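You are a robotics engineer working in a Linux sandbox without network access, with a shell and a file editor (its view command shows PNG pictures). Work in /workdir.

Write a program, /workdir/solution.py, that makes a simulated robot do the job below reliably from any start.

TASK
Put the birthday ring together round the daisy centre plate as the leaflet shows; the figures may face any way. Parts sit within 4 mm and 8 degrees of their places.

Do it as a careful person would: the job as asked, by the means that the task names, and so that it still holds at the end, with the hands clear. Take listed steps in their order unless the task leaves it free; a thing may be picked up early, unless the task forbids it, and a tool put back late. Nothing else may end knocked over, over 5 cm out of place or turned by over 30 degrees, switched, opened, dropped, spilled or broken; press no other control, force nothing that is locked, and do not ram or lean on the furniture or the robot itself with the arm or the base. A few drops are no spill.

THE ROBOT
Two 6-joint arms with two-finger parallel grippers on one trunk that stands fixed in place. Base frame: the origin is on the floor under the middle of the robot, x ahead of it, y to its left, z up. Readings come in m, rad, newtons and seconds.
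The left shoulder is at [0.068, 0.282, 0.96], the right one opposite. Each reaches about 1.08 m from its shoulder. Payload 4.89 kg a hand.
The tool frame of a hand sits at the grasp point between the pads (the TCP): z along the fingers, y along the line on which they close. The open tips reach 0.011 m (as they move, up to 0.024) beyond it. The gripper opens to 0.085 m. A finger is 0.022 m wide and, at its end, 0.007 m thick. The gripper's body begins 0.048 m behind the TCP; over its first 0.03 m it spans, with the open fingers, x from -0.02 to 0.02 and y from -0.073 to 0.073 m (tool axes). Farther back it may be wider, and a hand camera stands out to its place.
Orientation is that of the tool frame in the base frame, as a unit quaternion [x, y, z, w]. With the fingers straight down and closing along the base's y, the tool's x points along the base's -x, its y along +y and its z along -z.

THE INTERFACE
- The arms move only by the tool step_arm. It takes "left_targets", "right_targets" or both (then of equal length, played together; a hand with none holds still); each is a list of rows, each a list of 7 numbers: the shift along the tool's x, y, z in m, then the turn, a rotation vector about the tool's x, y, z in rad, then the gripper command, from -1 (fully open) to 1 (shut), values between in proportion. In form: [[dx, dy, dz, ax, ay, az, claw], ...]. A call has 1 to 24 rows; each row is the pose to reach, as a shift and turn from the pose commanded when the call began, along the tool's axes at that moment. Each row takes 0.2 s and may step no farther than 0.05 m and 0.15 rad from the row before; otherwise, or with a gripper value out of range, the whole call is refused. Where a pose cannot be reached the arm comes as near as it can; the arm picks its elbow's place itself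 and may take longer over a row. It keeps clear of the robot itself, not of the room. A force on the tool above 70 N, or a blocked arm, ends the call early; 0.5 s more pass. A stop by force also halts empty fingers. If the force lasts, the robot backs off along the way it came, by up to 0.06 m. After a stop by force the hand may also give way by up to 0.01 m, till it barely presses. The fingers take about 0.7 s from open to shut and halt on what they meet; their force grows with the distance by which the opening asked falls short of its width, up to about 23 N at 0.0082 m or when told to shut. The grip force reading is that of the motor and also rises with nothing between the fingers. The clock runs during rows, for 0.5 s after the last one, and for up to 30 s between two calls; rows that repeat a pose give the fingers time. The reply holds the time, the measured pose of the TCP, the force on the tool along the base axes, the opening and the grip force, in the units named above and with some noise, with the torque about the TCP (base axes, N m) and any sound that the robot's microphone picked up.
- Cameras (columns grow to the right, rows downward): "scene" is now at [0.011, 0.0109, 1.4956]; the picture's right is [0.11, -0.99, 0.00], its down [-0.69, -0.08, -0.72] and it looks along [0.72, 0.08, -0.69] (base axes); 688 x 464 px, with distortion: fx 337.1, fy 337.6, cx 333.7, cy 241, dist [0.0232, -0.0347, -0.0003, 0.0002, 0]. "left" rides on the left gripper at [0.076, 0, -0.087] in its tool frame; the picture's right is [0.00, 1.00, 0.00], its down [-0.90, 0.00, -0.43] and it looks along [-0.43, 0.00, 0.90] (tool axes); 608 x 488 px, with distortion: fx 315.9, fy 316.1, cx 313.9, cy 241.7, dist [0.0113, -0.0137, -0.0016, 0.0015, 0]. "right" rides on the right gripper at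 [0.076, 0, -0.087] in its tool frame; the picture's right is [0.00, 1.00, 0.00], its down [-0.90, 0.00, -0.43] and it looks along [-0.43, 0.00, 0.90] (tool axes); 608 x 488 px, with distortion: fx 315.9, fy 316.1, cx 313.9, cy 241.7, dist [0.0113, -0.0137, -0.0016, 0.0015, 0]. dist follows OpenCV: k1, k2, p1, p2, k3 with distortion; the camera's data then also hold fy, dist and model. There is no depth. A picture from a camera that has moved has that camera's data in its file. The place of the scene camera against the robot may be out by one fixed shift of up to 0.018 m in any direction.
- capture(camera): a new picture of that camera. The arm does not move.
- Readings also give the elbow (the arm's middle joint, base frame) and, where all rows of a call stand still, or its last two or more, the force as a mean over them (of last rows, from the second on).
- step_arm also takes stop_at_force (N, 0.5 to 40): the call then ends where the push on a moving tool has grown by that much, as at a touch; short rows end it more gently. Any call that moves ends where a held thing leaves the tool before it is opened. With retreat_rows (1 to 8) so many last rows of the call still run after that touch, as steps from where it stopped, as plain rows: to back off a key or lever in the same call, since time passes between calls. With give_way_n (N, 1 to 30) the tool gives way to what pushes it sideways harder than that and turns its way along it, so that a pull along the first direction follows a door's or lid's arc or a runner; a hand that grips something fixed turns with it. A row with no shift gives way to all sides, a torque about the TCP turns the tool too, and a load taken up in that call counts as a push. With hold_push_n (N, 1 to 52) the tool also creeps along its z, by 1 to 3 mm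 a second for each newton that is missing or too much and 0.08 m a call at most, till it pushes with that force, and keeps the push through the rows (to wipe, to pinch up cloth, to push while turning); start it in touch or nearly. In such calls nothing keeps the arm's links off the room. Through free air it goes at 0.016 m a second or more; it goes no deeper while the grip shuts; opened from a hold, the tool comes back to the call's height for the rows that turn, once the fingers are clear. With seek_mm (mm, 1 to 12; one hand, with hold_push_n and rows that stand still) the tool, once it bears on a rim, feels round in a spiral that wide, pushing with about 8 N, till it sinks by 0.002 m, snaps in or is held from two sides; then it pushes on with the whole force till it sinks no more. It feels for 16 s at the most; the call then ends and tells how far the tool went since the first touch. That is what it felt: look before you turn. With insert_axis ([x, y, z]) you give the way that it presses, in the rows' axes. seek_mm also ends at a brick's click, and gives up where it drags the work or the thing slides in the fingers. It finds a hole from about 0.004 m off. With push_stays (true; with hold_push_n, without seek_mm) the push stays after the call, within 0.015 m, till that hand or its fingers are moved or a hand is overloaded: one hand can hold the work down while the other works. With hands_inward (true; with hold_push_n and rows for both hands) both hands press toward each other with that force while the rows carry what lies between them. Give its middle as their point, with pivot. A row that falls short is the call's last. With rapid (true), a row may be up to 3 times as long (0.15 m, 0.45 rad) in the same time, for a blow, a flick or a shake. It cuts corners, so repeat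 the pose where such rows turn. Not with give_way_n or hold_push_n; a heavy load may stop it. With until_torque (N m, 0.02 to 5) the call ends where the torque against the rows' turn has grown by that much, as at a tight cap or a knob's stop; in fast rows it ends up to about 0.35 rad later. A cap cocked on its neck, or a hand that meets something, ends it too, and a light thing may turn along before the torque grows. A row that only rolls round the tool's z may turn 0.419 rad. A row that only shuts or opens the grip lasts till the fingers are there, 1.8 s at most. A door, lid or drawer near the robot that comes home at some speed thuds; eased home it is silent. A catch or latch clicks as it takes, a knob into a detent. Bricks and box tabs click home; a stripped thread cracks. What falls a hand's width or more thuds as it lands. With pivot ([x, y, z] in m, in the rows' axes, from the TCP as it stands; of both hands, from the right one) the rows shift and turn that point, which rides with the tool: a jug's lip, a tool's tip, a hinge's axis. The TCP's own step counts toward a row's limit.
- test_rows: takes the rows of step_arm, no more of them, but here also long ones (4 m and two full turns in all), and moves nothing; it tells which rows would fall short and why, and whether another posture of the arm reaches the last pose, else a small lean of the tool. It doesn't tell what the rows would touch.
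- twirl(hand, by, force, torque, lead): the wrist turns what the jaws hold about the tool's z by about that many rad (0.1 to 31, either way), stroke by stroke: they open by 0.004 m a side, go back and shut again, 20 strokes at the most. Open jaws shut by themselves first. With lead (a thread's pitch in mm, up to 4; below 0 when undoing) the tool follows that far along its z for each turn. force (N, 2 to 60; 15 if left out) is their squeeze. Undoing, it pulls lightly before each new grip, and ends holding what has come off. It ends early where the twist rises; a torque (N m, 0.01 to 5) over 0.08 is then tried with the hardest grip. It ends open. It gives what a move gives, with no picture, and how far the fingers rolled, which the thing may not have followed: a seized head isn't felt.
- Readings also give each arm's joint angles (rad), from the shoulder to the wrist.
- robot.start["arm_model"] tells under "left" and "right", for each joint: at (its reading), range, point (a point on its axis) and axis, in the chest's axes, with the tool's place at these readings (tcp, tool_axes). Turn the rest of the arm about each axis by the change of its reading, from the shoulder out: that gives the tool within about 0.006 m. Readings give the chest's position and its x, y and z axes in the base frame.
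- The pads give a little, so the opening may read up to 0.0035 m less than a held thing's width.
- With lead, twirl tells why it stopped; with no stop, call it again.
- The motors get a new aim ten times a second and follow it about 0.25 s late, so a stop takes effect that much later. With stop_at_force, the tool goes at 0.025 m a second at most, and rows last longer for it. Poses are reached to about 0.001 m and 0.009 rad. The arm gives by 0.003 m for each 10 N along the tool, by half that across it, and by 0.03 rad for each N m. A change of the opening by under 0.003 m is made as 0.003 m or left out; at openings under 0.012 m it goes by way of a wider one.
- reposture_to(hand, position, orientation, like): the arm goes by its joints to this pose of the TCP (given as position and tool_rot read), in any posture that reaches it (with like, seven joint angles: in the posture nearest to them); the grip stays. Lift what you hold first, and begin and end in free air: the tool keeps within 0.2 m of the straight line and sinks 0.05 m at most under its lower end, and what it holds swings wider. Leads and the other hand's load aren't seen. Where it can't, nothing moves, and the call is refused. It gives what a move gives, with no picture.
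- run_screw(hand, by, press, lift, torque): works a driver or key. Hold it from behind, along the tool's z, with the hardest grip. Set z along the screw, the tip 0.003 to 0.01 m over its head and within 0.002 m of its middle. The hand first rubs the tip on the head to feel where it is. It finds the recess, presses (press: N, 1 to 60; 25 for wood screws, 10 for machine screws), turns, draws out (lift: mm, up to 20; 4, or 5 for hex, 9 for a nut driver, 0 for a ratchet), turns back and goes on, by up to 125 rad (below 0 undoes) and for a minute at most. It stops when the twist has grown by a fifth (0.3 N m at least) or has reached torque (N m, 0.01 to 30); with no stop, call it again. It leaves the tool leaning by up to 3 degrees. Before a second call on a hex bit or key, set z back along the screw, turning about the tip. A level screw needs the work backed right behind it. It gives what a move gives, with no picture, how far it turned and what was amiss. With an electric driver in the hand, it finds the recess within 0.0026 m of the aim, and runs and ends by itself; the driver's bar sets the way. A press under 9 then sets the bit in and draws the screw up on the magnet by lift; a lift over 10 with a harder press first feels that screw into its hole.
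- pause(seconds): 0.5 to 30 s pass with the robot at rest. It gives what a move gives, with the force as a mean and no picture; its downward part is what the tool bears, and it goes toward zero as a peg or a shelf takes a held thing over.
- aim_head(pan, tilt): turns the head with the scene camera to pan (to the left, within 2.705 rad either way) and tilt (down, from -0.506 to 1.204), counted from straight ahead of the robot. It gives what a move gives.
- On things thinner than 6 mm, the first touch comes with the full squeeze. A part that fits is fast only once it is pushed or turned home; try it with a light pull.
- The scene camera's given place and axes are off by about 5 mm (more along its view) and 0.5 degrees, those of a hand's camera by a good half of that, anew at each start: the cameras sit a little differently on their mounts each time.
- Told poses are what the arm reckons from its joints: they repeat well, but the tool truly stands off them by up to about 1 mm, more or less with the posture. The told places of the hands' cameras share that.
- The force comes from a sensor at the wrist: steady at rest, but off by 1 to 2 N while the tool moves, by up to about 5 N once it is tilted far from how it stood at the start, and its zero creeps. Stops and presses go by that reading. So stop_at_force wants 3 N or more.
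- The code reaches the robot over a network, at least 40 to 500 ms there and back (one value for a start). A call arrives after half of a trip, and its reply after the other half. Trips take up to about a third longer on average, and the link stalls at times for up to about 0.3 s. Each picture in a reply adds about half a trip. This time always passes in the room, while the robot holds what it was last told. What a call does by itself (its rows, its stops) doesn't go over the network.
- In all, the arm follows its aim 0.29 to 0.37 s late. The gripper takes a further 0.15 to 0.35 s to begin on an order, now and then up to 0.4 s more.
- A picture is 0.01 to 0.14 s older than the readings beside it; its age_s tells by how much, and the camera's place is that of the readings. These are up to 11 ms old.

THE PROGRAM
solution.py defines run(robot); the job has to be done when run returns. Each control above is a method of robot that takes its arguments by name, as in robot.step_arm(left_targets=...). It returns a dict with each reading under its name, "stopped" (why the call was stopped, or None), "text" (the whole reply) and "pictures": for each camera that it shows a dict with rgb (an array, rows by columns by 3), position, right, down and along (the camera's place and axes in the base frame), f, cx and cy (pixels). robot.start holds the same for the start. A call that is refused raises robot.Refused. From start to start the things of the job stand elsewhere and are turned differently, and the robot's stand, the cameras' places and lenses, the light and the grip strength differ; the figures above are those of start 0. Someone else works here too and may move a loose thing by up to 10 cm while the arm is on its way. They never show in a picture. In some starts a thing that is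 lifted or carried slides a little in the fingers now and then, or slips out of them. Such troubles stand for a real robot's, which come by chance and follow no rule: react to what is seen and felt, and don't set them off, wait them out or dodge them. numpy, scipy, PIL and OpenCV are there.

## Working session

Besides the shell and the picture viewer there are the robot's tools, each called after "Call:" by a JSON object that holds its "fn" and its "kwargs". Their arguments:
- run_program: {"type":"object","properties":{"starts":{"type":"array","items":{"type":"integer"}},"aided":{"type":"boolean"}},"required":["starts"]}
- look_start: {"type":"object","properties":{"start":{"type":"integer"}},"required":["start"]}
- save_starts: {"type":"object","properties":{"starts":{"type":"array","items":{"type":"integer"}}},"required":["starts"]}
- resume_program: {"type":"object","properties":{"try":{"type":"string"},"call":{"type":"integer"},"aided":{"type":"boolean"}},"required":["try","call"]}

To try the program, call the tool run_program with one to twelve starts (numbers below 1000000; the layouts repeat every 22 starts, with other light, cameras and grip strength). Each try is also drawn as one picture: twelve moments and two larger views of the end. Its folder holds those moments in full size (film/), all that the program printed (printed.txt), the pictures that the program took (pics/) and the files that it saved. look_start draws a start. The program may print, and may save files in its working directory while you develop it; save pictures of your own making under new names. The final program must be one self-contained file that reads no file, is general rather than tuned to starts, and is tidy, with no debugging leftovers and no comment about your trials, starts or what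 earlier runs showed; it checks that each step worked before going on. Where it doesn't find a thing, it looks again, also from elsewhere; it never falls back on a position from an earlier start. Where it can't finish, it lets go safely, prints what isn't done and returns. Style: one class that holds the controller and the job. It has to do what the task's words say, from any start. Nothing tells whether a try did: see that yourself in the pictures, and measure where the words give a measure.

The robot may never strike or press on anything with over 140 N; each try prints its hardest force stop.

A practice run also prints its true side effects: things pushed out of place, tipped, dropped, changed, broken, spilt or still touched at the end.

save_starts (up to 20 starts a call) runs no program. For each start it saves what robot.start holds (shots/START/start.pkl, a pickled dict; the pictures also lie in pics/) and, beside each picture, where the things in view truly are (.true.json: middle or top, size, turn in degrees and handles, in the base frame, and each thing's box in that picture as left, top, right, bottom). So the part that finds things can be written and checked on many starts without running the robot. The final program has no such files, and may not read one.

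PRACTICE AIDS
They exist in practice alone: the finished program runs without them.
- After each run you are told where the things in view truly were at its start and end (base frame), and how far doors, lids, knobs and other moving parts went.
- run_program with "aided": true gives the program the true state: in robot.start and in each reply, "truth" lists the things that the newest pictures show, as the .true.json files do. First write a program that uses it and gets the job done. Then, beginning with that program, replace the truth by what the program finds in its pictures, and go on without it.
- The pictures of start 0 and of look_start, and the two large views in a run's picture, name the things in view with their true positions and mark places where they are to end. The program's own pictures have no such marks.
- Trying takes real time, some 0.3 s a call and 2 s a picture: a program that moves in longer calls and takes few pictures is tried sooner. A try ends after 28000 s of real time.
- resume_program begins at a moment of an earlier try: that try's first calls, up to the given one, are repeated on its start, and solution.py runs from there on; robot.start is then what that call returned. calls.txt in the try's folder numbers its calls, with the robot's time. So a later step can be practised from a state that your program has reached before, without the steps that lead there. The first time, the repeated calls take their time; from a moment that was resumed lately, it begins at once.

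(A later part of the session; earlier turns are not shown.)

```bash
cd /workdir/w; cat src/37_strays.py src/40_arm.py
```

```text
# ------------------------------------------------------------------------------------- parts that have fallen

DIRECTIONS = 8              # in which edges are told apart
SEARCH_REACH, SEARCH_STEP = 0.028, 0.002


def attitudes(shape):
    """Axes for every way in which a small part may stand, lean or lie, a few millimetres apart at its ends."""
    step = 0.0065 / max(shape.height / 2, 1.2 * shape.radius)
    steepest = np.pi if shape.height < 2 * shape.radius else 2.15
    angles = [(yaw, 0.0, 0.0) for yaw in (np.arange(0, np.pi, 0.35) if shape.folds else [0.0])]
    for lean in np.linspace(0, steepest, int(steepest / step) + 2)[1:]:
        yaws = np.linspace(0, 2 * np.pi, int(2 * np.pi * np.sin(lean) / step) + 1, endpoint=False)
        angles += [(yaw, lean, spin) for yaw in yaws for spin in ((0.0, np.pi / 2) if shape.folds else (0.0,))]
    return leaning(*np.transpose(angles))


def colour_spots(views, colour, table, most):
    """Places over the table where the views agree on a small patch of the colour, the plainest first."""
    response = np.zeros(MAP.shape[:2], np.float32)
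    for z in table.z + np.arange(0.006, 0.04, 0.008):
        seen = colour_map(views, colour, z)
        response = np.maximum(response, cv2.blur(seen, (4, 4)) - cv2.blur(seen, (21, 21)))
    costs = np.where(table_top(table) & (response > 0.15), -response, np.inf)
    cells = MAP.reshape(-1, 2)
    return cells[cheapest_apart(cells, costs.ravel(), SEARCH_REACH, most)]


def evidence_maps(view, colours):
    """Pictures of how strongly edges run in each direction, then of the likeness to each colour."""
    dx, dy = (cv2.Sobel(cv2.GaussianBlur(view.rgb, (0, 0), 0.7), -1, *order) / 8 for order in ((1, 0), (0, 1)))
    contrast = np.array([np.linalg.norm(dy * np.cos(angle) - dx * np.sin(angle), axis=-1)
                         for angle in np.arange(DIRECTIONS) * np.pi / DIRECTIONS], np.float32)
    strength = contrast / (contrast + 10)
    maps = [*(strength - np.roll(strength, DIRECTIONS // 2, 0)), *(0.3 * likeness(view, colour) for colour in colours)]
    return np.array([cv2.GaussianBlur(image * view.free, (0, 0), 1.2) for image in maps])


def template(thing, view):
    """Rows (column, row, evidence map) of the thing's outline and colours, counted from its middle's pixel."""
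    edges = thing.shape.edges
    toward = (view.position - thing.position) @ thing.axes - edges[:, :3]
    edges = edges[((toward * edges[:, 6:9]).sum(1) > 0) != ((toward * edges[:, 9:12]).sum(1) > 0)]
    edges = edges[np.linspace(0, len(edges) - 1, 48).astype(int)]
    probes = [patch.probes[2::5] for patch in thing.shape.patches.values()]
    points = np.vstack([edges[:, :3] + 1e-4 * edges[:, 3:6], edges[:, :3], *probes, UP * thing.shape.height / 2])
    pixels = project(view, in_base(thing, points))
    dx, dy = (pixels[:48] - pixels[48:96]).T
    maps = [np.round(np.arctan2(dy, dx) * DIRECTIONS / np.pi) % DIRECTIONS]
    maps += [np.full(len(patch), DIRECTIONS + i) for i, patch in enumerate(probes)]
    return np.round(np.c_[pixels[48:-1] - pixels[-1], np.concatenate(maps)]).astype(int)


def search_poses(kind, spot, views, floor, supports, most):
    """The poses near a spot, in any attitude, that best match the views; supports maps the heights to rest on."""
    shape = SHAPES[kind]
    across = np.arange(-SEARCH_REACH, SEARCH_REACH + 1e-6, SEARCH_STEP)
    centres = grid(spot[0] + across, spot[1] + across, floor + np.arange(0.004, 0.058, SEARCH_STEP))
    centre = np.array([*spot, floor + 0.02])
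    spread = np.ones((2 * int(shape.height / 2 / CELL) + 1,) * 2, np.uint8)
    highest = floor + sample(cv2.dilate(supports, spread), cells_of(centres)) + SEARCH_STEP
    lookups = []
    for view in views:
        pixels = np.round(project(view, centres)).astype(int)
        low, size = pixels.min(0), np.ptp(pixels, axis=0) + 1
        shift = np.float32([[1, 0, 100 - low[0]], [0, 1, 100 - low[1]]])
        crops = [cv2.warpAffine(image, shift, size + 200) for image in evidence_maps(view, shape.patches)]
        lookups.append((np.lib.stride_tricks.sliding_window_view(crops, size[::-1], (1, 2)), pixels - low))
    poses = []
    for axes in attitudes(shape):
        pose = make_thing(kind, centre - axes[:, 2] * shape.height / 2, axes)
        lowest = centres[:, 2] + in_base(pose, shape.points)[:, 2].min() - centre[2]
        allowed = np.flatnonzero((lowest > floor - SEARCH_STEP) & (lowest < highest))
        scores = np.zeros(len(allowed))
        for view, (windows, pixels) in zip(views, lookups):
            columns, rows, maps = np.clip(template(pose, view), -100, 100).T
            scores += windows[maps, rows + 100, columns + 100].mean(0)[pixels[allowed, 1], pixels[allowed, 0]]
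        pose.position += centres[allowed[scores.argmax()]] - centre
        poses.append((scores.max(), pose))
    return [pose for _, pose in sorted(poses, key=lambda pair: -pair[0])[:most]]


# ------------------------------------------------------------------------------------- the robot's body
# A stance is (x, y, z, yaw, tilt) of a hand whose fingers close along a level line. At yaw 0 and
# tilt 0 they point down with the camera toward the robot; a positive tilt points them ahead.

FULL_OPENING, PAD_WIDTH = 0.085, 0.022
SIDE = {'left': 1, 'right': -1}
UPPER_ARM, FOREARM, WRIST_OFFSET, WRIST_LINK, HAND_LENGTH = 0.425, 0.392, 0.134, 0.1, 0.242
MOST_STRETCH, MOST_ROLL = 0.809, 2.85
CAMERA = np.array([0.076, 0, -0.087])
PALM = np.vstack(box(-22, 22, -44, 44, -85, -48))


def claw_for(opening):
    return float(np.clip(1 - 2 * opening / FULL_OPENING, -1, 1))


def finger_tip(opening):
    """How far the finger tips reach beyond the grasp point."""
    return np.sqrt(0.0575 ** 2 - (opening / 2 - 0.0055) ** 2) - 0.033


def finger_lofts(opening):
    """One finger's pad, its backing and the links that carry it, in the tool frame."""
    pad, tip = opening / 2 / MM, finger_tip(opening) / MM

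    def cut(half, inner, outer, z):
        return level([(-half, inner), (half, inner), (half, outer), (-half, outer)], z)

    knuckle = cut(20, pad, pad + 31, tip - 46)
    return [(cut(11, pad, pad + 14, tip - 7), cut(11, pad, pad + 7, tip)), box(-11, 11, pad, pad + 14, tip - 36, tip - 7),
            (knuckle, cut(14, pad, pad + 16, tip - 36)), (cut(20, 0, 56 + 0.4 * pad, -78), knuckle)]


def finger_clouds(opening):
    return [np.vstack(loft) * (1, side, 1) for loft in finger_lofts(opening) for side in (1, -1)]


def surface_points(loft, step):
    """Points spread over the faces of a four-sided loft."""
    low, high = loft
    counts = [int(np.ceil(np.linalg.norm(span) / step)) + 1 for span in (low[1] - low[0], low[3] - low[0], high[0] - low[0])]
    shares = grid(*[np.linspace(0, 1, count) for count in counts])
    a, b, c = shares[(shares % 1 == 0).any(1)].T[..., None]
    corners = low[:, None] * (1 - c) + high[:, None] * c
    return (corners[0] * (1 - a) + corners[1] * a) * (1 - b) + (corners[3] * (1 - a) + corners[2] * a) * b


def hand_points(opening):
    """Points on the fingers, the gripper's body and the camera, in the tool frame."""
    finger = np.vstack([surface_points(loft, step) for loft, step in zip(finger_lofts(opening), (0.006, 0.008, 0.012, 0.02))])
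    body = [box(-38, 38, -46, 46, -125, -70), box(-24, 24, -46, 46, -70, -46), box(-62, -38, -30, 30, -128, -77),
            box(38, 64, -12, 12, -120, -92), box(62, 100, -20, 20, -118, -80)]
    return np.vstack([finger, finger * (1, -1, 1), *[surface_points(loft, 0.016) for loft in body]])


def tool_axes(stances):
    return turn('z', stances[..., 3]) @ turn('y', -stances[..., 4]) * (-1, 1, -1)


def stance_of(position, axes):
    yaw = np.arctan2(-axes[..., 0, 1], axes[..., 1, 1])
    tilt = np.arctan2(axes[..., 0, 2] * np.cos(yaw) + axes[..., 1, 2] * np.sin(yaw), -axes[..., 2, 2])
    return np.concatenate([position, yaw[..., None], tilt[..., None]], -1)


def raised(stances, lift):
    return stances + np.multiply.outer(lift, (0, 0, 1, 0, 0))


def posture(hand, stances):
    """How the arm stands for each stance: its bearing, stretch and wrist roll, and balls round its links."""
    axes = tool_axes(stances)
    along, side = axes[..., 2], SIDE[hand]
    shoulder = np.array([0.06, 0.42 * side, 0.96])
    wrist = stances[..., :3] - HAND_LENGTH * along
    offset = wrist - shoulder
    bearing = np.arctan2(offset[..., 1], offset[..., 0]) + side * np.arcsin(
        np.minimum(WRIST_OFFSET / np.linalg.norm(offset[..., :2], axis=-1), 1))
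    sideways = turn('z', bearing)[..., 1]
    link = unit(np.cross(along, sideways))
    knee = wrist - WRIST_LINK * link
    forearm_end = knee + side * WRIST_OFFSET * sideways
    stretch = np.linalg.norm(forearm_end - shoulder, axis=-1, keepdims=True)
    outward = (forearm_end - shoulder) / stretch
    run = np.minimum((stretch ** 2 + UPPER_ARM ** 2 - FOREARM ** 2) / (2 * stretch), UPPER_ARM)
    elbow = shoulder + outward * run + np.cross(outward, sideways) * np.sqrt(UPPER_ARM ** 2 - run ** 2)
    balls = [(wrist + 0.08 * along, 0.042), (wrist, 0.055), (knee, 0.055), ((knee + forearm_end) / 2, 0.045),
             (forearm_end - side * 0.007 * sideways, 0.065)]
    balls += [(forearm_end + share * (elbow - forearm_end), 0.048) for share in (0.2, 0.4, 0.6)]
    return Record(bearing=bearing, stretch=stretch[..., 0], roll=np.arccos(np.clip(-(link * axes[..., 0]).sum(-1), -1, 1)),
                  centres=np.stack([centre for centre, _ in balls], -2), radii=np.array([radius for _, radius in balls]))


def unwound(hand, stance):
    """The same stance with the yaw at which the wrist's last joint takes it up."""
    bearing = posture(hand, stance).bearing
    return np.r_[stance[:3], bearing + wrap(stance[3] - bearing), stance[4]]


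def eased(path, step, angle_step):
    """Stances along a polygon that set off and arrive gently and keep within the given steps."""
    spans = np.diff(path, axis=0)
    rows = np.maximum(np.linalg.norm(spans[:, :3], axis=1) / step, np.linalg.norm(spans[:, 3:], axis=1) / angle_step)
    along = np.r_[0, np.cumsum(rows + 1e-9)]
    count = int(np.ceil(along[-1] + 1))
    speeds = np.minimum(np.minimum(np.arange(count), np.arange(count)[::-1]) + 0.5, 1)
    marks = np.cumsum(speeds) / speeds.sum() * along[-1]
    return np.array([np.interp(marks, along, column) for column in path.T]).T


# ------------------------------------------------------------------------------------- grips

TILTS = np.radians([0, 8, -8, 15, -15, 22, -22, 29, -29, 35, -35, 41, -41])
YAWS = np.radians(np.arange(0, 360, 15))


def make_grip(centre, yaw, tilt, width, floor, cost=0.0):
    """A hand's pose with the pads centred on a point and ending at the floor height."""
    lean, rise = max(abs(tilt), 1e-6), centre[2] - floor
    back = -rise * np.tan(lean)
    ahead = min(rise / np.tan(lean), back + PAD_WIDTH / np.cos(lean))
    sign = 1 if tilt >= 0 else -1
    axes = tool_axes(np.array([0, 0, 0, yaw, tilt]))
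    corner = centre - turn('z', yaw) @ (sign * (back + ahead) / 2, 0, rise)
    position = corner - axes @ (sign * PAD_WIDTH / 2, 0, finger_tip(width))
    return Record(position=position, axes=axes, width=width, centre=centre, cost=cost)


def upright_grips(kind):
    """Every way to hold an upright part that also leaves room for the fingers where it belongs."""
    if kind in RING_ORDER:
        holds = [((*(arc(RING_MIDDLE, angle, angle, 1)[0] - (RING_MIDDLE, 0)), RING_HEIGHT), angle + side * np.pi / 2,
                  50.5, 10, 3 * abs(angle)) for angle in np.radians([0, 16, -16, 30, -30]) for side in (1, -1)]
    elif kind == 'plate':
        holds = [((*arc(72.2, angle, angle, 1)[0], 17), angle + side * np.pi / 2, 14.7, 10, 0)
                 for angle in np.arange(4) * np.pi / 2 for side in (1, -1)]
    elif SHAPES[kind].folds:
        holds = [((0, 0, 36), quarter * np.pi / 2, 32 if quarter % 2 else 8, 24.5, 4 * (quarter % 2)) for quarter in range(4)]
    else:
        height, width, floor = {'holder': (21, 15.6, 15.7), 'candle': (50, 12, 35), 'fir': (31, 27, 21)}[kind]
        holds = [((0, 0, height), yaw, width, floor, 0) for yaw in YAWS]
    return [make_grip(np.array(centre) * MM, yaw, tilt, width * MM, floor * MM, cost)
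            for centre, yaw, width, floor, cost in holds for tilt in TILTS]


GRIPS = {kind: upright_grips(kind) for kind in SHAPES if kind != 'rack'}


def fallen_grips(thing):
    """Ways to hold a small part that leans or lies: from the side of its tip, or else by its two ends."""
    shape, (yaw, _, spin) = thing.shape, attitude(thing)
    if shape.folds:
        holds = [(37 * MM, np.ptp(shape.points[:, 0]) if abs(np.sin(spin)) > 0.5 else 8 * MM)]
    else:
        holds = [(z * MM, 2 * shape.radius) for z in {'holder': [13.5], 'fir': [31], 'candle': [50, 40, 30]}[thing.kind]]
    ways = [(in_base(thing, z * UP), yaw + (side > 0) * np.pi, side * tilt, width, 0)
            for z, width in holds for side in (1, -1) for tilt in np.radians(np.arange(0, 57, 8))]
    along, across, _ = turn('z', yaw).T
    ways += [(middle(thing) + aside * across, yaw + side * np.pi / 2, 0, np.ptp(shape.points @ thing.axes.T @ along), 15)
             for aside in np.arange(-2, 3) * 0.004 for side in (1, -1)]
    grips = [make_grip(centre, bearing, tilt, width, centre[2] - depth, cost + shallow)
             for centre, bearing, tilt, width, cost in ways for depth, shallow in ((0.008, 0), (0.004, 2))]
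    for grip in grips:
        grip.position, grip.centre = (np.array([grip.position, grip.centre]) - thing.position) @ thing.axes
        grip.axes = thing.axes.T @ grip.axes
    return grips


def grips_on(thing):
    return fallen_grips(thing) if is_small(thing) and not is_upright(thing) else GRIPS[thing.kind]


def rest_leans(kind):
    """The leans at which a part comes to rest on the table, from upright on."""
    return np.radians({'holder': (0, 64.5, 125), 'fir': (0, 79.5), 'candle': (0, 90)}.get(kind, (0, 97)))


def hooks_at(bearing):
    """Ways to set the finger tips behind a piece, at this bearing from its centre of mass."""
    centre = (turn('z', bearing)[:, 0] * (57 if np.cos(bearing) > 0 else 44) + (-7, 0, RING_HEIGHT)) * MM
    return [make_grip(centre, bearing + yaw, tilt, 0.0, 0.006)
            for yaw in np.radians(np.arange(-60, 61, 15)) for tilt in TILTS[TILTS > 0]]


def grip_stance(thing, grip):
    return stance_of(in_base(thing, grip.position), thing.axes @ grip.axes)
```

```bash
cd /workdir/w; cat src/50_plan.py src/60_class.py
```

```text
# ------------------------------------------------------------------------------------- planning

FINGER_GAP = 0.006          # between an open pad and the part
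LEAST_ROOM = 0.003          # between the robot and anything else
CLUTTER_HEIGHT = 0.024      # taken for whatever lies on the table and is no part of the kit


def make_field(things, table):
    """What stands on the table, as distances to the cells that reach each height."""
    heights = np.maximum(height_map(things, table.z), table.clutter * np.float32(CLUTTER_HEIGHT))
    levels = np.unique(heights[heights > 0])
    return Record(table=table, top=heights.max(), levels=[(z, distance_to(heights >= z)) for z in levels])


def room_around(field, points, radii):
    """Free room round balls; heights are known better than places and count threefold."""
    table = field.table
    height = points[..., 2] - radii - table.z
    past_left = points[..., 1] + radii - table.left
    door_handle = np.maximum(np.maximum(0.015 - past_left, points[..., 0] - radii - table.front - 0.02), height - 0.31)
    room = np.minimum(np.minimum(3 * height, 0.065 - past_left), door_handle)
    for leaflet in table.leaflets:
        ahead, aside, above = np.moveaxis((points - leaflet.position) @ leaflet.axes, -1, 0)
        outside = np.maximum((LEAFLET_LEAN * above - ahead) * 0.92, np.abs(aside) - LEAFLET_WIDTH / 2 - 0.005)
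        room = np.minimum(room, np.maximum(outside, above - LEAFLET_HEIGHT) - radii - 0.008)
    low = height < field.top + 0.005
    cells = np.clip(cells_of(points[low]), 0, (len(MAP_Y) - 1, len(MAP_X) - 1))
    height, radii, least = height[low], np.broadcast_to(radii, low.shape)[low], room[low]
    for z, distance in field.levels:
        beside = sample(distance, cells) - CELL / 2 - radii
        least = np.minimum(least, np.hypot(np.maximum(beside, 0), 3 * np.maximum(height - z, 0)))
    room[low] = least
    return room


def stance_room(field, hand, stances, opening):
    """The least room that arm and hand have in each stance."""
    arm = posture(hand, stances)
    points = hand_points(opening) @ np.swapaxes(tool_axes(stances), 1, 2) + stances[:, None, :3]
    return np.minimum(room_around(field, points, 0.0).min(1), room_around(field, arm.centres, arm.radii).min(1))


def stance_costs(field, hand, stances, widths):
    """How awkward each stance is, with the way straight up from it; infinite where it is impossible."""
    rows = np.concatenate([stances, np.broadcast_to(widths, stances.shape[:-1])[..., None]], -1).reshape(-1, 6)
    rows[:, 3] = wrap(rows[:, 3])
    rows, inverse = np.unique(np.round(rows, 4), axis=0, return_inverse=True)
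    arm, lifted = posture(hand, rows[:, :5]), posture(hand, raised(rows[:, :5], 0.105))
    stretch = np.maximum(arm.stretch, lifted.stretch)
    possible = (stretch < MOST_STRETCH) & (np.maximum(arm.roll, np.abs(wrap(rows[:, 3] - arm.bearing))) < MOST_ROLL)
    room = np.zeros(len(rows))
    for width in np.unique(rows[possible, 5]):
        group = possible & (rows[:, 5] == width)
        room[group] = stance_room(field, hand, rows[group, :5], width + 2 * FINGER_GAP)
    costs = (3 * np.maximum((0.012 - room) / 0.009, 0) ** 2 + 2 * np.maximum((stretch - 0.78) / 0.029, 0) ** 2
             + 0.1 * arm.roll + 0.5 * (rows[:, 4] / 0.3) ** 2)
    return np.where(room >= LEAST_ROOM, costs, np.inf)[inverse].reshape(stances.shape[:-1])


def grip_costs(field, hand, poses, grips):
    """The cost of each grip (columns) on a part in each of the poses (rows)."""
    origins, axes = np.array([pose.position for pose in poses]), np.array([pose.axes for pose in poses])
    positions = np.einsum('pij,gj->pgi', axes, [grip.position for grip in grips]) + origins[:, None]
    turned = axes[:, None] @ np.array([grip.axes for grip in grips])
    costs = stance_costs(field, hand, stance_of(positions, turned), np.array([grip.width for grip in grips]))
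    return np.where(np.abs(turned[..., 2, 1]) < 0.25, costs + 100 * turned[..., 2, 1] ** 2, np.inf)


def all_turns(kind, place, axes=np.eye(3)):
    """A part resting at one place, in every turn about the vertical that is tried."""
    return [resting(kind, place, turned @ axes) for turned in turn('z', YAWS)]


def footprint_room(distance, pose):
    """The least value of a distance map under a part."""
    return sample(distance, cells_of(in_base(pose, pose.shape.points))).min()


def cheapest_apart(points, costs, apart, most):
    """Indices of the cheapest points, none nearer to an earlier one than given."""
    chosen, costs = [], costs.copy()
    while len(chosen) < most and np.isfinite(costs).any():
        chosen.append(costs.argmin())
        costs[np.linalg.norm(points - points[chosen[-1]], axis=1) < apart] = np.inf
    return chosen


def cheapest(moves):
    return min(moves, key=lambda move: move.cost)


def grip_of(load):
    """The grip in which a load is held."""
    return Record(position=-load.position @ load.axes, axes=load.axes.T, width=load.width, cost=0.0)


# ------------------------------------------------------------------------------------- the job

# What the kit holds, in the order in which it is sought.
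KIT = {'rack': 1, 'plate': 1, **dict.fromkeys(RING_ORDER, 1), 'holder': 4, 'fir': 1, 'heart': 1, 'ladybird': 1,
       'daisy': 1, 'candle': 4}
PARK = {'left': np.array([0.42, 0.3, 1.02, 0, 0]), 'right': np.array([0.42, -0.4, 1.02, 0, 0])}
HUB = {'left': (0.62, 0.08), 'right': (0.62, -0.12)}
SURVEY = {
    'left': [(0.715, 0.27, 1.04, 0, 0), (0.85, 0.27, 1.01, 0, 0.2), (0.8, 0.245, 0.975, -1.57, 0),
             (0.9, 0.07, 0.99, 0, 0.3), (0.88, 0.2, 0.94, 2.5, -0.15), (0.78, 0.215, 0.995, 1.57, 0.25),
             (0.7, 0.14, 0.99, 0, -0.4)],
    'right': [(0.715, -0.15, 1.04, 0, 0), (0.85, -0.15, 1.01, 0, 0.2), (0.8, -0.225, 0.975, 1.57, 0),
              (0.72, -0.06, 0.99, 0, -0.4), (0.76, -0.045, 0.995, -1.57, 0.25), (0.86, -0.145, 0.94, -2.3, -0.15)],
}
LIKELY, SURE = 0.54, 0.7    # marks of a finding
EASY = 4.0          # cost up to which a part is carried straight to its place
MOST_SETBACKS = 12


class RingBuilder:
    """Drives the robot through the job. A step that fails raises RuntimeError, and a new survey follows."""

    def __init__(self, robot):
        self.robot = robot
        self.reading = dict(robot.start)
        self.claw = {hand: -1.0 for hand in HANDS}
        self.mount = {hand: np.zeros(6) for hand in HANDS}
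        self.calibrated = False
        self.table = Record(z=0.74, front=0.6, left=0.55, leaflets=[], clutter=np.zeros(MAP.shape[:2], bool))
        self.things = []
        self.load = None
        self.handled = None
        self.surveys = 0
        self.random = np.random.default_rng(0)

    # --------------------------------------------------------------------------------- moving

    def pose(self, hand):
        return np.array(self.reading[hand + '_position']), Rotation.from_quat(self.reading[hand + '_tool_rot']).as_matrix()

    def stance(self, hand):
        return unwound(hand, stance_of(*self.pose(hand)))

    def follow(self, hand, stances, **options):
        """Play the stances as rows; returns why the arm stopped early, if it did."""
        position, axes = self.pose(hand)
        for rows in np.array_split(stances, int(np.ceil(len(stances) / 20))):
            turns = Rotation.from_matrix(axes.T @ tool_axes(rows)).as_rotvec()
            targets = np.c_[(rows[:, :3] - position) @ axes, turns, np.full(len(rows), self.claw[hand])]
            self.reading.update(self.robot.step_arm(**{hand + '_targets': targets.tolist()}, **options))
            self.track_load()
            if self.reading['stopped']:
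                return self.reading['stopped']
            position, axes = rows[-1, :3], tool_axes(rows[-1])
        return None

    def glide(self, hand, path):
        """Go through free air along the stances, and check that the hand arrived."""
        rows = eased(np.vstack([self.stance(hand), path]), 0.032 if self.load else 0.045, 0.12)
        stopped = self.follow(hand, np.vstack([rows, rows[-1]]))
        if stopped or np.linalg.norm(self.pose(hand)[0] - rows[-1, :3]) > 0.015:
            raise RuntimeError(f'the {hand} hand did not arrive: {stopped or "out of reach"}')

    def feel_down(self, hand, stance, step):
        """Go gently to the stance or to a touch; returns by how much the hand stayed above it."""
        self.follow(hand, eased(np.array([self.stance(hand), unwound(hand, stance)]), step, 0.05), stop_at_force=5)
        return self.pose(hand)[0][2] - stance[2]

    def set_opening(self, hand, opening):
        self.claw[hand] = claw_for(opening)
        self.reading.update(self.robot.step_arm(**{hand + '_targets': [[0.0] * 6 + [self.claw[hand]]] * 2}))

    def track_load(self):
        """Keep the held part's pose up to date, and notice when it is gone."""
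        if self.load:
            load = self.load
            position, axes = self.pose(load.hand)
            load.thing.position, load.thing.axes = position + axes @ load.position, axes @ load.axes
            if self.reading[load.hand + '_opening'] < load.width - min(0.006, load.width / 2):
                self.load = None
                raise RuntimeError(f'the {load.thing.kind} slipped out of the fingers')

    def standing(self, *apart):
        """The known things but for the held one and those named."""
        apart = (*apart, self.load.thing) if self.load else apart
        return [thing for thing in self.things if not any(thing is other for other in apart)]

    def aloft(self, stances, height):
        """The stances, raised if need be so that the hand and its load clear this height over the table."""
        points = hand_points(0.0)
        if self.load:
            points = np.vstack([points, in_base(self.load, self.load.thing.shape.points)])
        lowest = stances[:, 2] + (tool_axes(stances)[:, 2] @ points.T).min(1)
        return raised(stances, np.maximum(self.table.z + height + 0.015 - lowest, 0))

    def passable(self, hand, stances, field):
        """Which stances are within reach and leave room for the hand and its load."""
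        fine = posture(hand, stances).stretch < MOST_STRETCH
        fine &= stance_room(field, hand, stances, self.reading[hand + '_opening']) >= LEAST_ROOM
        if self.load:
            cloud = in_base(self.load, self.load.thing.shape.points[::4]) @ np.swapaxes(tool_axes(stances), 1, 2)
            fine &= room_around(field, cloud + stances[:, None, :3], 0.0).min(1) >= LEAST_ROOM
        return fine

    def travel(self, hand, goal, opening=None):
        """Go up, across and down to the stance, drawn in toward the robot where reach or room ask for it."""
        if goal is not PARK[hand]:
            self.park(HANDS[1 - HANDS.index(hand)])
        field = make_field(self.standing(), self.table)
        here, goal = self.stance(hand), unwound(hand, goal)
        line = self.aloft(np.linspace(*self.aloft(np.array([here, goal]), field.top), 17), field.top)
        if line[0, 2] > here[2] + 2 * MM:
            self.glide(hand, line[:1])
        if opening is not None:
            self.claw[hand] = claw_for(opening)
        inward = np.c_[HUB[hand] - line[:, :2], np.zeros((len(line), 3))]
        shares = np.linspace(0, 1, 21)
        fine = self.passable(hand, (line[:, None] + shares[:, None] * inward[:, None]).reshape(-1, 5), field)
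        needed = np.where(fine.reshape(len(line), -1), shares, 1).min(1)
        needed[[0, -1]] = 0
        pull = ndimage.maximum_filter1d(needed, 5) + 0.03 * (needed.max() > 0)
        self.glide(hand, np.vstack([(line + pull[:, None] * inward)[1:-1], line[-1]]))
        if line[-1, 2] > goal[2] + MM:
            self.glide(hand, [goal])

    def park(self, hand):
        if np.linalg.norm(self.pose(hand)[0] - PARK[hand][:3]) > 0.03:
            self.travel(hand, PARK[hand], FULL_OPENING)

    # --------------------------------------------------------------------------------- seeing

    def look(self, hand):
        self.reading.update(self.robot.capture(camera=hand))
        self.track_load()
        return self.make_view(hand, self.reading['pictures'][hand], self.reading)

    def make_view(self, hand, picture, reading):
        left, _, right = np.linalg.svd(np.c_[picture['right'], picture['down'], picture['along']])
        view = Record(hand=hand, told_position=np.array(picture['position']), told_axes=left @ right,
                      focal=np.array([picture['f'], picture.get('fy', picture['f'])]),
                      centre=np.array([picture['cx'], picture['cy']]), distortion=picture.get('dist', np.zeros(5)),
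                      tool_position=np.array(reading[hand + '_position']), opening=reading[hand + '_opening'],
                      tool_axes=Rotation.from_quat(reading[hand + '_tool_rot']).as_matrix(),
                      rgb=np.asarray(picture['rgb'], np.float32)[..., :3], nudge=np.zeros(3), likeness={})
        self.aim(view)
        self.balance(view)
        return view

    def aim(self, view):
        """Set the view's place from the camera's calibration, and mask the gripper out of it."""
        mount = self.mount[view.hand]
        view.position = view.told_position + view.told_axes @ mount[:3] + view.nudge
        view.axes = view.told_axes @ Rotation.from_rotvec(mount[3:]).as_matrix()
        view.map_pixels = {}
        gripper = [cloud @ view.tool_axes.T + view.tool_position + view.nudge
                   for cloud in (*finger_clouds(view.opening), PALM)]
        view.free = (~silhouette(view, gripper, 5 if self.calibrated else 25)).astype(np.float32)

    def balance(self, view):
        """Work out hue, saturation and brightness with the grey of the table as the reference."""
        smooth = cv2.GaussianBlur(view.rgb, (0, 0), 0.7) + 1
        pixels = project(view, grid(np.arange(0.62, 0.98, 0.012), np.arange(-0.34, 0.5, 0.012), [self.table.z]))
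        colours = sample(smooth, pixels[sample(view.free, pixels) > 0.99])
        tints = np.log(colours[:, ::2] / colours[:, 1:2])
        grey = (np.abs(tints).max(1) < 0.3) & (colours.max(1) < 250) & (colours.min(1) > 60)
        alike = np.linalg.norm(tints[grey, None] - tints[grey], axis=-1) < 0.04
        reference = np.median(colours[grey][alike[alike.sum(1).argmax()]], 0) if grey.any() else np.full(3, 170.0)
        hue, saturation, value = cv2.split(cv2.cvtColor((smooth / reference).astype(np.float32), cv2.COLOR_RGB2HSV))
        bare = ((saturation < 0.1) & (value > 0.4)) * view.free
        local = (cv2.blur(value * bare, (51, 51)) + 0.02) / (cv2.blur(bare, (51, 51)) + 0.02)
        view.hsv = np.where(hue > 290, hue - 360, hue), saturation, value / local

    def candidates(self, kind, views, allowed, most):
        """Likely upright poses of a kind of part, by its colour."""
        shape = SHAPES[kind]
        seen = colour_map(views, shape.colour, self.table.z + shape.level)
        inside = section(shape, np.eye(3), shape.level, int(shape.radius / CELL) + 6)
        return [make_thing(kind, (*place, self.table.z), turn('z', angle))
                for place, angle in match_section(seen, allowed, inside, shape.folds, shape.radius, most)]

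    def calibrate(self, views, anchors):
        """Adjust the table's height, the cameras' mounts and the anchors' poses until the views agree."""
        spread = np.r_[0.02, np.tile([0.005] * 3 + [0.008] * 3, 2), np.tile([0.02, 0.02, 0.2], len(anchors)), np.full(3 * len(views), 0.25 * MM)]
        so_far = np.zeros(len(spread))
        for search, window in ((0.014, 3.0), (0.005, 2.5), (0, 2.0), (0, 1.5), (0, 1.5)):
            rows, offsets = [np.zeros((0, len(spread)))], [[]]
            for v, view in enumerate(views):
                for a, anchor in enumerate(anchors):
                    scan = scan_edges(anchor, view, anchors[:a] + anchors[a + 1:], 22 if search else 3)
                    if len(scan.points) < 40:
                        continue
                    slopes = motion_slopes(scan, anchor.position)
                    guess = best_motion(scan, slopes, trial_motions(anchor.shape, search, 4 * search))
                    offset, found = nearest_edges(scan, slopes @ guess, window)
                    row = np.zeros((len(offset), len(spread)))
                    mount, pose, nudge = 1 + 6 * HANDS.index(view.hand), 13 + 3 * a, 13 + 3 * (len(anchors) + v)
                    row[:, 0] = slopes[:, 2]
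                    row[:, mount:mount + 6] = -motion_slopes(scan, view.position) @ np.kron(np.eye(2), view.told_axes)
                    row[:, pose:pose + 3] = slopes[:, [0, 1, 5]]
                    row[:, nudge:nudge + 3] = -scan.slope
                    rows.append(row[found])
                    offsets.append(offset[found])
            step = solve(np.vstack(rows), np.concatenate(offsets), spread, so_far)
            so_far += step
            self.table.z += step[0]
            self.mount = {hand: self.mount[hand] + step[1 + 6 * i:7 + 6 * i] for i, hand in enumerate(HANDS)}
            self.calibrated |= not search
            poses, nudges = np.split(step[13:].reshape(-1, 3), [len(anchors)])
            for anchor, (x, y, angle) in zip(anchors, poses):
                displace(anchor, np.array([x, y, step[0], 0, 0, angle]))
            for view, nudge in zip(views, nudges):
                view.nudge += nudge
                self.aim(view)

    def examine(self, guess, views, others, turns=(0,)):
        """Fit an upright guess, in the best of the given turns, to the nearest views that show it."""
        showing = views_of(guess, views, others, 5)
        trials = [make_thing(guess.kind, guess.position, turn('z', angle) @ guess.axes) for angle in turns]
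        for trial in trials if showing else ():
            motions = trial_motions(trial.shape, 0.005, 0.4 if is_small(trial) else 0.08)
            mark_fit(trial, showing, others, (0.003, 0.003, 0.001, 0, 0, 0.2), motions)
        return surest(trials)[0]

    def settle(self, guess):
        """The guess, upright on the table or, if it is small and within the rack, on its top or in a hole."""
        foot = np.array([*guess.position[:2], self.table.z])
        for rack in self.of_kind('rack') if is_small(guess) else ():
            local = (foot + 5 * MM * UP - rack.position) @ rack.axes
            if depth_outside(rack.shape.solids, local[None]).min() < 0:
                in_hole = np.linalg.norm(RACK_HOLES * MM - local[:2], axis=1).min() < 0.007
                foot[2] += RACK_FLOOR * MM if in_hole else rack.shape.height
        return make_thing(guess.kind, foot, turn('z', heading(guess.axes)))

    def adopt(self, trials, before=None):
        """Add the best trials to the known things; a small part that was not there before has to be sure."""
        for trial in surest(trials):
            new = before is not None and not any(
                thing.kind == trial.kind and thing is not self.handled and is_upright(thing)
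                and np.linalg.norm(thing.position - trial.position) < 0.004 for thing in before)
            if (trial.kind in self.unseen() and trial.mark > (SURE if new and is_small(trial) else LIKELY)
                    and not any(clash(trial, thing) for thing in self.things)):
                self.things.append(trial)

    def seek(self, kind, views, before):
        """Find the upright parts of a kind: in the ring, where they were before, or by their colour."""
        later = list(KIT)[list(KIT).index(kind) + 1:]
        others = self.things + [thing for thing in before if thing.kind in later and thing is not self.handled
                                and (thing.host or not is_small(thing))]
        turns = np.arange(4) * np.pi / 2 / SHAPES[kind].folds if SHAPES[kind].folds and kind not in ('rack', *RING_ORDER) else (0,)
        for host in self.hosts(kind):
            for frame in quarter_turns(host) if kind in RING_ORDER else [host]:
                trial = self.examine(seat(kind, frame), views, others, turns)
                trial.host = host
                if sits(trial, frame):
                    self.adopt([trial], before)
        if kind not in self.unseen():
            return []
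        missing = KIT[kind] - len(self.of_kind(kind))
        vacant = distance_to(height_map(self.standing(*self.of_kind('rack')), self.table.z) > 0) > 0.005
        guesses = [thing for thing in before if thing.kind == kind and not thing.host and is_upright(thing)]
        guesses += self.candidates(kind, views, table_top(self.table) & vacant, missing + 14)
        trials = []
        for guess in guesses:
            if not any(trial.mark > SURE and clash(guess, trial) for trial in trials):
                trials.append(self.examine(self.settle(guess), views, others, turns))
            if sum(trial.mark > SURE for trial in trials) >= missing:
                break
        self.adopt(trials, before)
        return surest(trials)[:missing + 2]

    def search(self, guess, views):
        """The best pose, in any attitude, of a part near the guess."""
        kind, showing = guess.kind, views_of(guess, views, self.things, 6)
        trials = [make_thing(kind, guess.position, guess.axes)]
        if not showing:
            return trials[0]
        if is_small(guess):
            supports = height_map([thing for thing in self.things if not is_small(thing)], self.table.z)
            trials = search_poses(kind, middle(guess)[:2], showing, self.table.z, supports, 8)
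            trials.append(make_thing(kind, 2 * middle(trials[0]) - trials[0].position, trials[0].axes * (1, -1, -1)))
        spread = np.array([0.002] * 3 + [0.15] * 3 if is_small(guess) else [0.01, 0.01, 0.016, 0.2, 0.2, 0.1])
        for trial in trials:
            for scale in (1, 0) if is_small(guess) else (1, 0.6, 0.4, 0.25, 0.15, 0):
                motions = self.random.uniform(-scale, scale, (1 + int(2000 * scale), 6)) * spread
                mark_fit(trial, showing, self.things, spread, np.vstack([np.zeros(6), motions]))
            trial.mark *= not any(clash(trial, thing) for thing in self.things)
        return surest(trials)[0]

    def leads(self, kind, views, hints):
        """Guesses at where a missing part has got to: the hints, patches of its colour, and round where it was held."""
        yield from hints
        shape, held = SHAPES[kind], self.handled
        if not is_small(make_thing(kind, np.zeros(3), np.eye(3))):
            yield from self.candidates(kind, views, table_top(self.table), 2)
            return
        spots = list(colour_spots(views, shape.colour, self.table, 24))
        if held and held.kind == kind:
            spots[8:8] = middle(held)[:2] + 1.7 * SEARCH_REACH * grid([0, -1, 1], [0, -1, 1])
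        for spot in spots:
            if not any(np.linalg.norm(middle(thing)[:2] - spot) < 0.008 for thing in self.things if is_small(thing)):
                yield make_thing(kind, (*spot, self.table.z + 0.012), np.eye(3))

    def look_round(self, thing):
        """Close views of the thing's place, from sides as different as the arms can take up."""
        stances = grid([0], [0], [0], YAWS[::2], [-0.3, 0, 0.25, 0.5])
        stances[:, :3] = middle(thing) - (0.08 + thing.shape.radius) * tool_axes(stances)[..., 2]
        stances = self.aloft(stances, 0.09)
        sides = unit(stances[:, :3] + tool_axes(stances) @ CAMERA - middle(thing))
        field = make_field(self.things, self.table)
        costs = [stance_costs(field, hand, stances, FULL_OPENING - 2 * FINGER_GAP) + 3 * (SIDE[hand] * thing.position[1] < 0)
                 for hand in HANDS]
        views = []
        for index in sorted(cheapest_apart(np.vstack([sides, sides]), np.concatenate(costs), 0.45, 4)):
            hand = HANDS[index // len(stances)]
            self.travel(hand, stances[index % len(stances)], FULL_OPENING)
            views.append(self.look(hand))
        return views

    def hunt(self, kind, views, hints):
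        """Find a part that may have fallen: first in the views at hand, then for certain from close by."""
        trials = []
        for guess in self.leads(kind, views, hints):
            trials.append(self.search(guess, views))
            if trials[-1].mark > SURE:
                break
        places = np.reshape([middle(trial) for trial in trials], (-1, 3))
        doubts = np.array([-trial.mark if trial.mark > 0.15 else np.inf for trial in trials])
        for index in cheapest_apart(places, doubts, 0.02, 3):
            thing = self.search(trials[index], views + self.look_round(trials[index]))
            if thing.mark > LIKELY:
                centre = middle(thing)
                if is_small(thing):
                    thing.axes = turn('z', heading(thing.axes)) if is_upright(thing) else leaning(*attitude(thing))
                thing.position += centre - middle(thing)
                thing.host = next((host for host in self.vacancies(kind) if is_small(thing) and sits(thing, host)), None)
                self.things.append(thing)
                return True
        return False

    def take_stock(self, views):
        """Find the table and every part anew."""
        table, before, self.things = self.table, self.things, []
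        if not self.calibrated:
            work_area = (MAP[..., 0] > 0.55) & (MAP[..., 0] < 1.12) & (MAP[..., 1] > -0.45)
            before = [anchor for kind in ('rack', 'plate', *RING_ORDER) for anchor in self.candidates(kind, views, work_area, 1)]
            self.calibrate(views, before)
            table.front, table.left, table.leaflets = find_table(views, table.z)
        near_misses = [trial for kind in KIT for trial in self.seek(kind, views, before) if trial.mark > 0.4]
        for kind in self.unseen():
            while kind in self.unseen():
                hints = [thing for thing in near_misses + before if thing.kind == kind and not any(
                    np.linalg.norm(middle(other) - middle(thing)) < 0.008 for other in self.of_kind(kind))]
                if not self.hunt(kind, views, [hint if hint.host else self.settle(hint) for hint in hints]):
                    break
        self.read_ring()
        clouds = [in_base(thing, cloud) for thing in self.things for cloud in thing.shape.corners]
        for view in views:
            view.free = view.free * ~silhouette(view, clouds, 3)
        stray = (colour_map(views, 'tinted', table.z) > 0.6) & table_top(table)
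        stray &= distance_to(height_map(self.things, table.z) > 0) > 0.008
        table.clutter = ndimage.binary_opening(stray, np.ones((4, 4)))

    def survey(self):
        """Look over the table with both hands, each time from somewhat different places, until all is found."""
        for _ in range(3):
            views = []
            for hand in HANDS:
                for stance in SURVEY[hand]:
                    shift = self.random.uniform(-1, 1, 5) * (0.025, 0.04, 0, 0.25, 0) - (0.025, 0, 0, 0, 0)
                    self.travel(hand, stance + shift * (self.surveys > 0), FULL_OPENING)
                    views.append(self.look(hand))
            self.surveys += 1
            self.take_stock(views)
            if not self.unseen():
                return

    def unseen(self):
        return [kind for kind, count in KIT.items() if len(self.of_kind(kind)) < count]

    def confirm(self, thing, view, reach=0.006):
        """Fit a known thing to a close view; False if the view does not bear it out."""
        trial, others = make_thing(thing.kind, thing.position, thing.axes), [t for t in self.things if t is not thing]
        motions = trial_motions(thing.shape, reach, 0.2 if is_small(thing) else 0.06)
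        share, count = fit_edges(trial, [view], others, (0.003, 0.003, 0.0004, 0, 0, 0.1), motions)
        if count < 20 or share < (0.45 if colour_share(trial, [view], others) > 0.3 else 0.75):
            return False
        thing.position, thing.axes = trial.position, trial.axes
        return True
```

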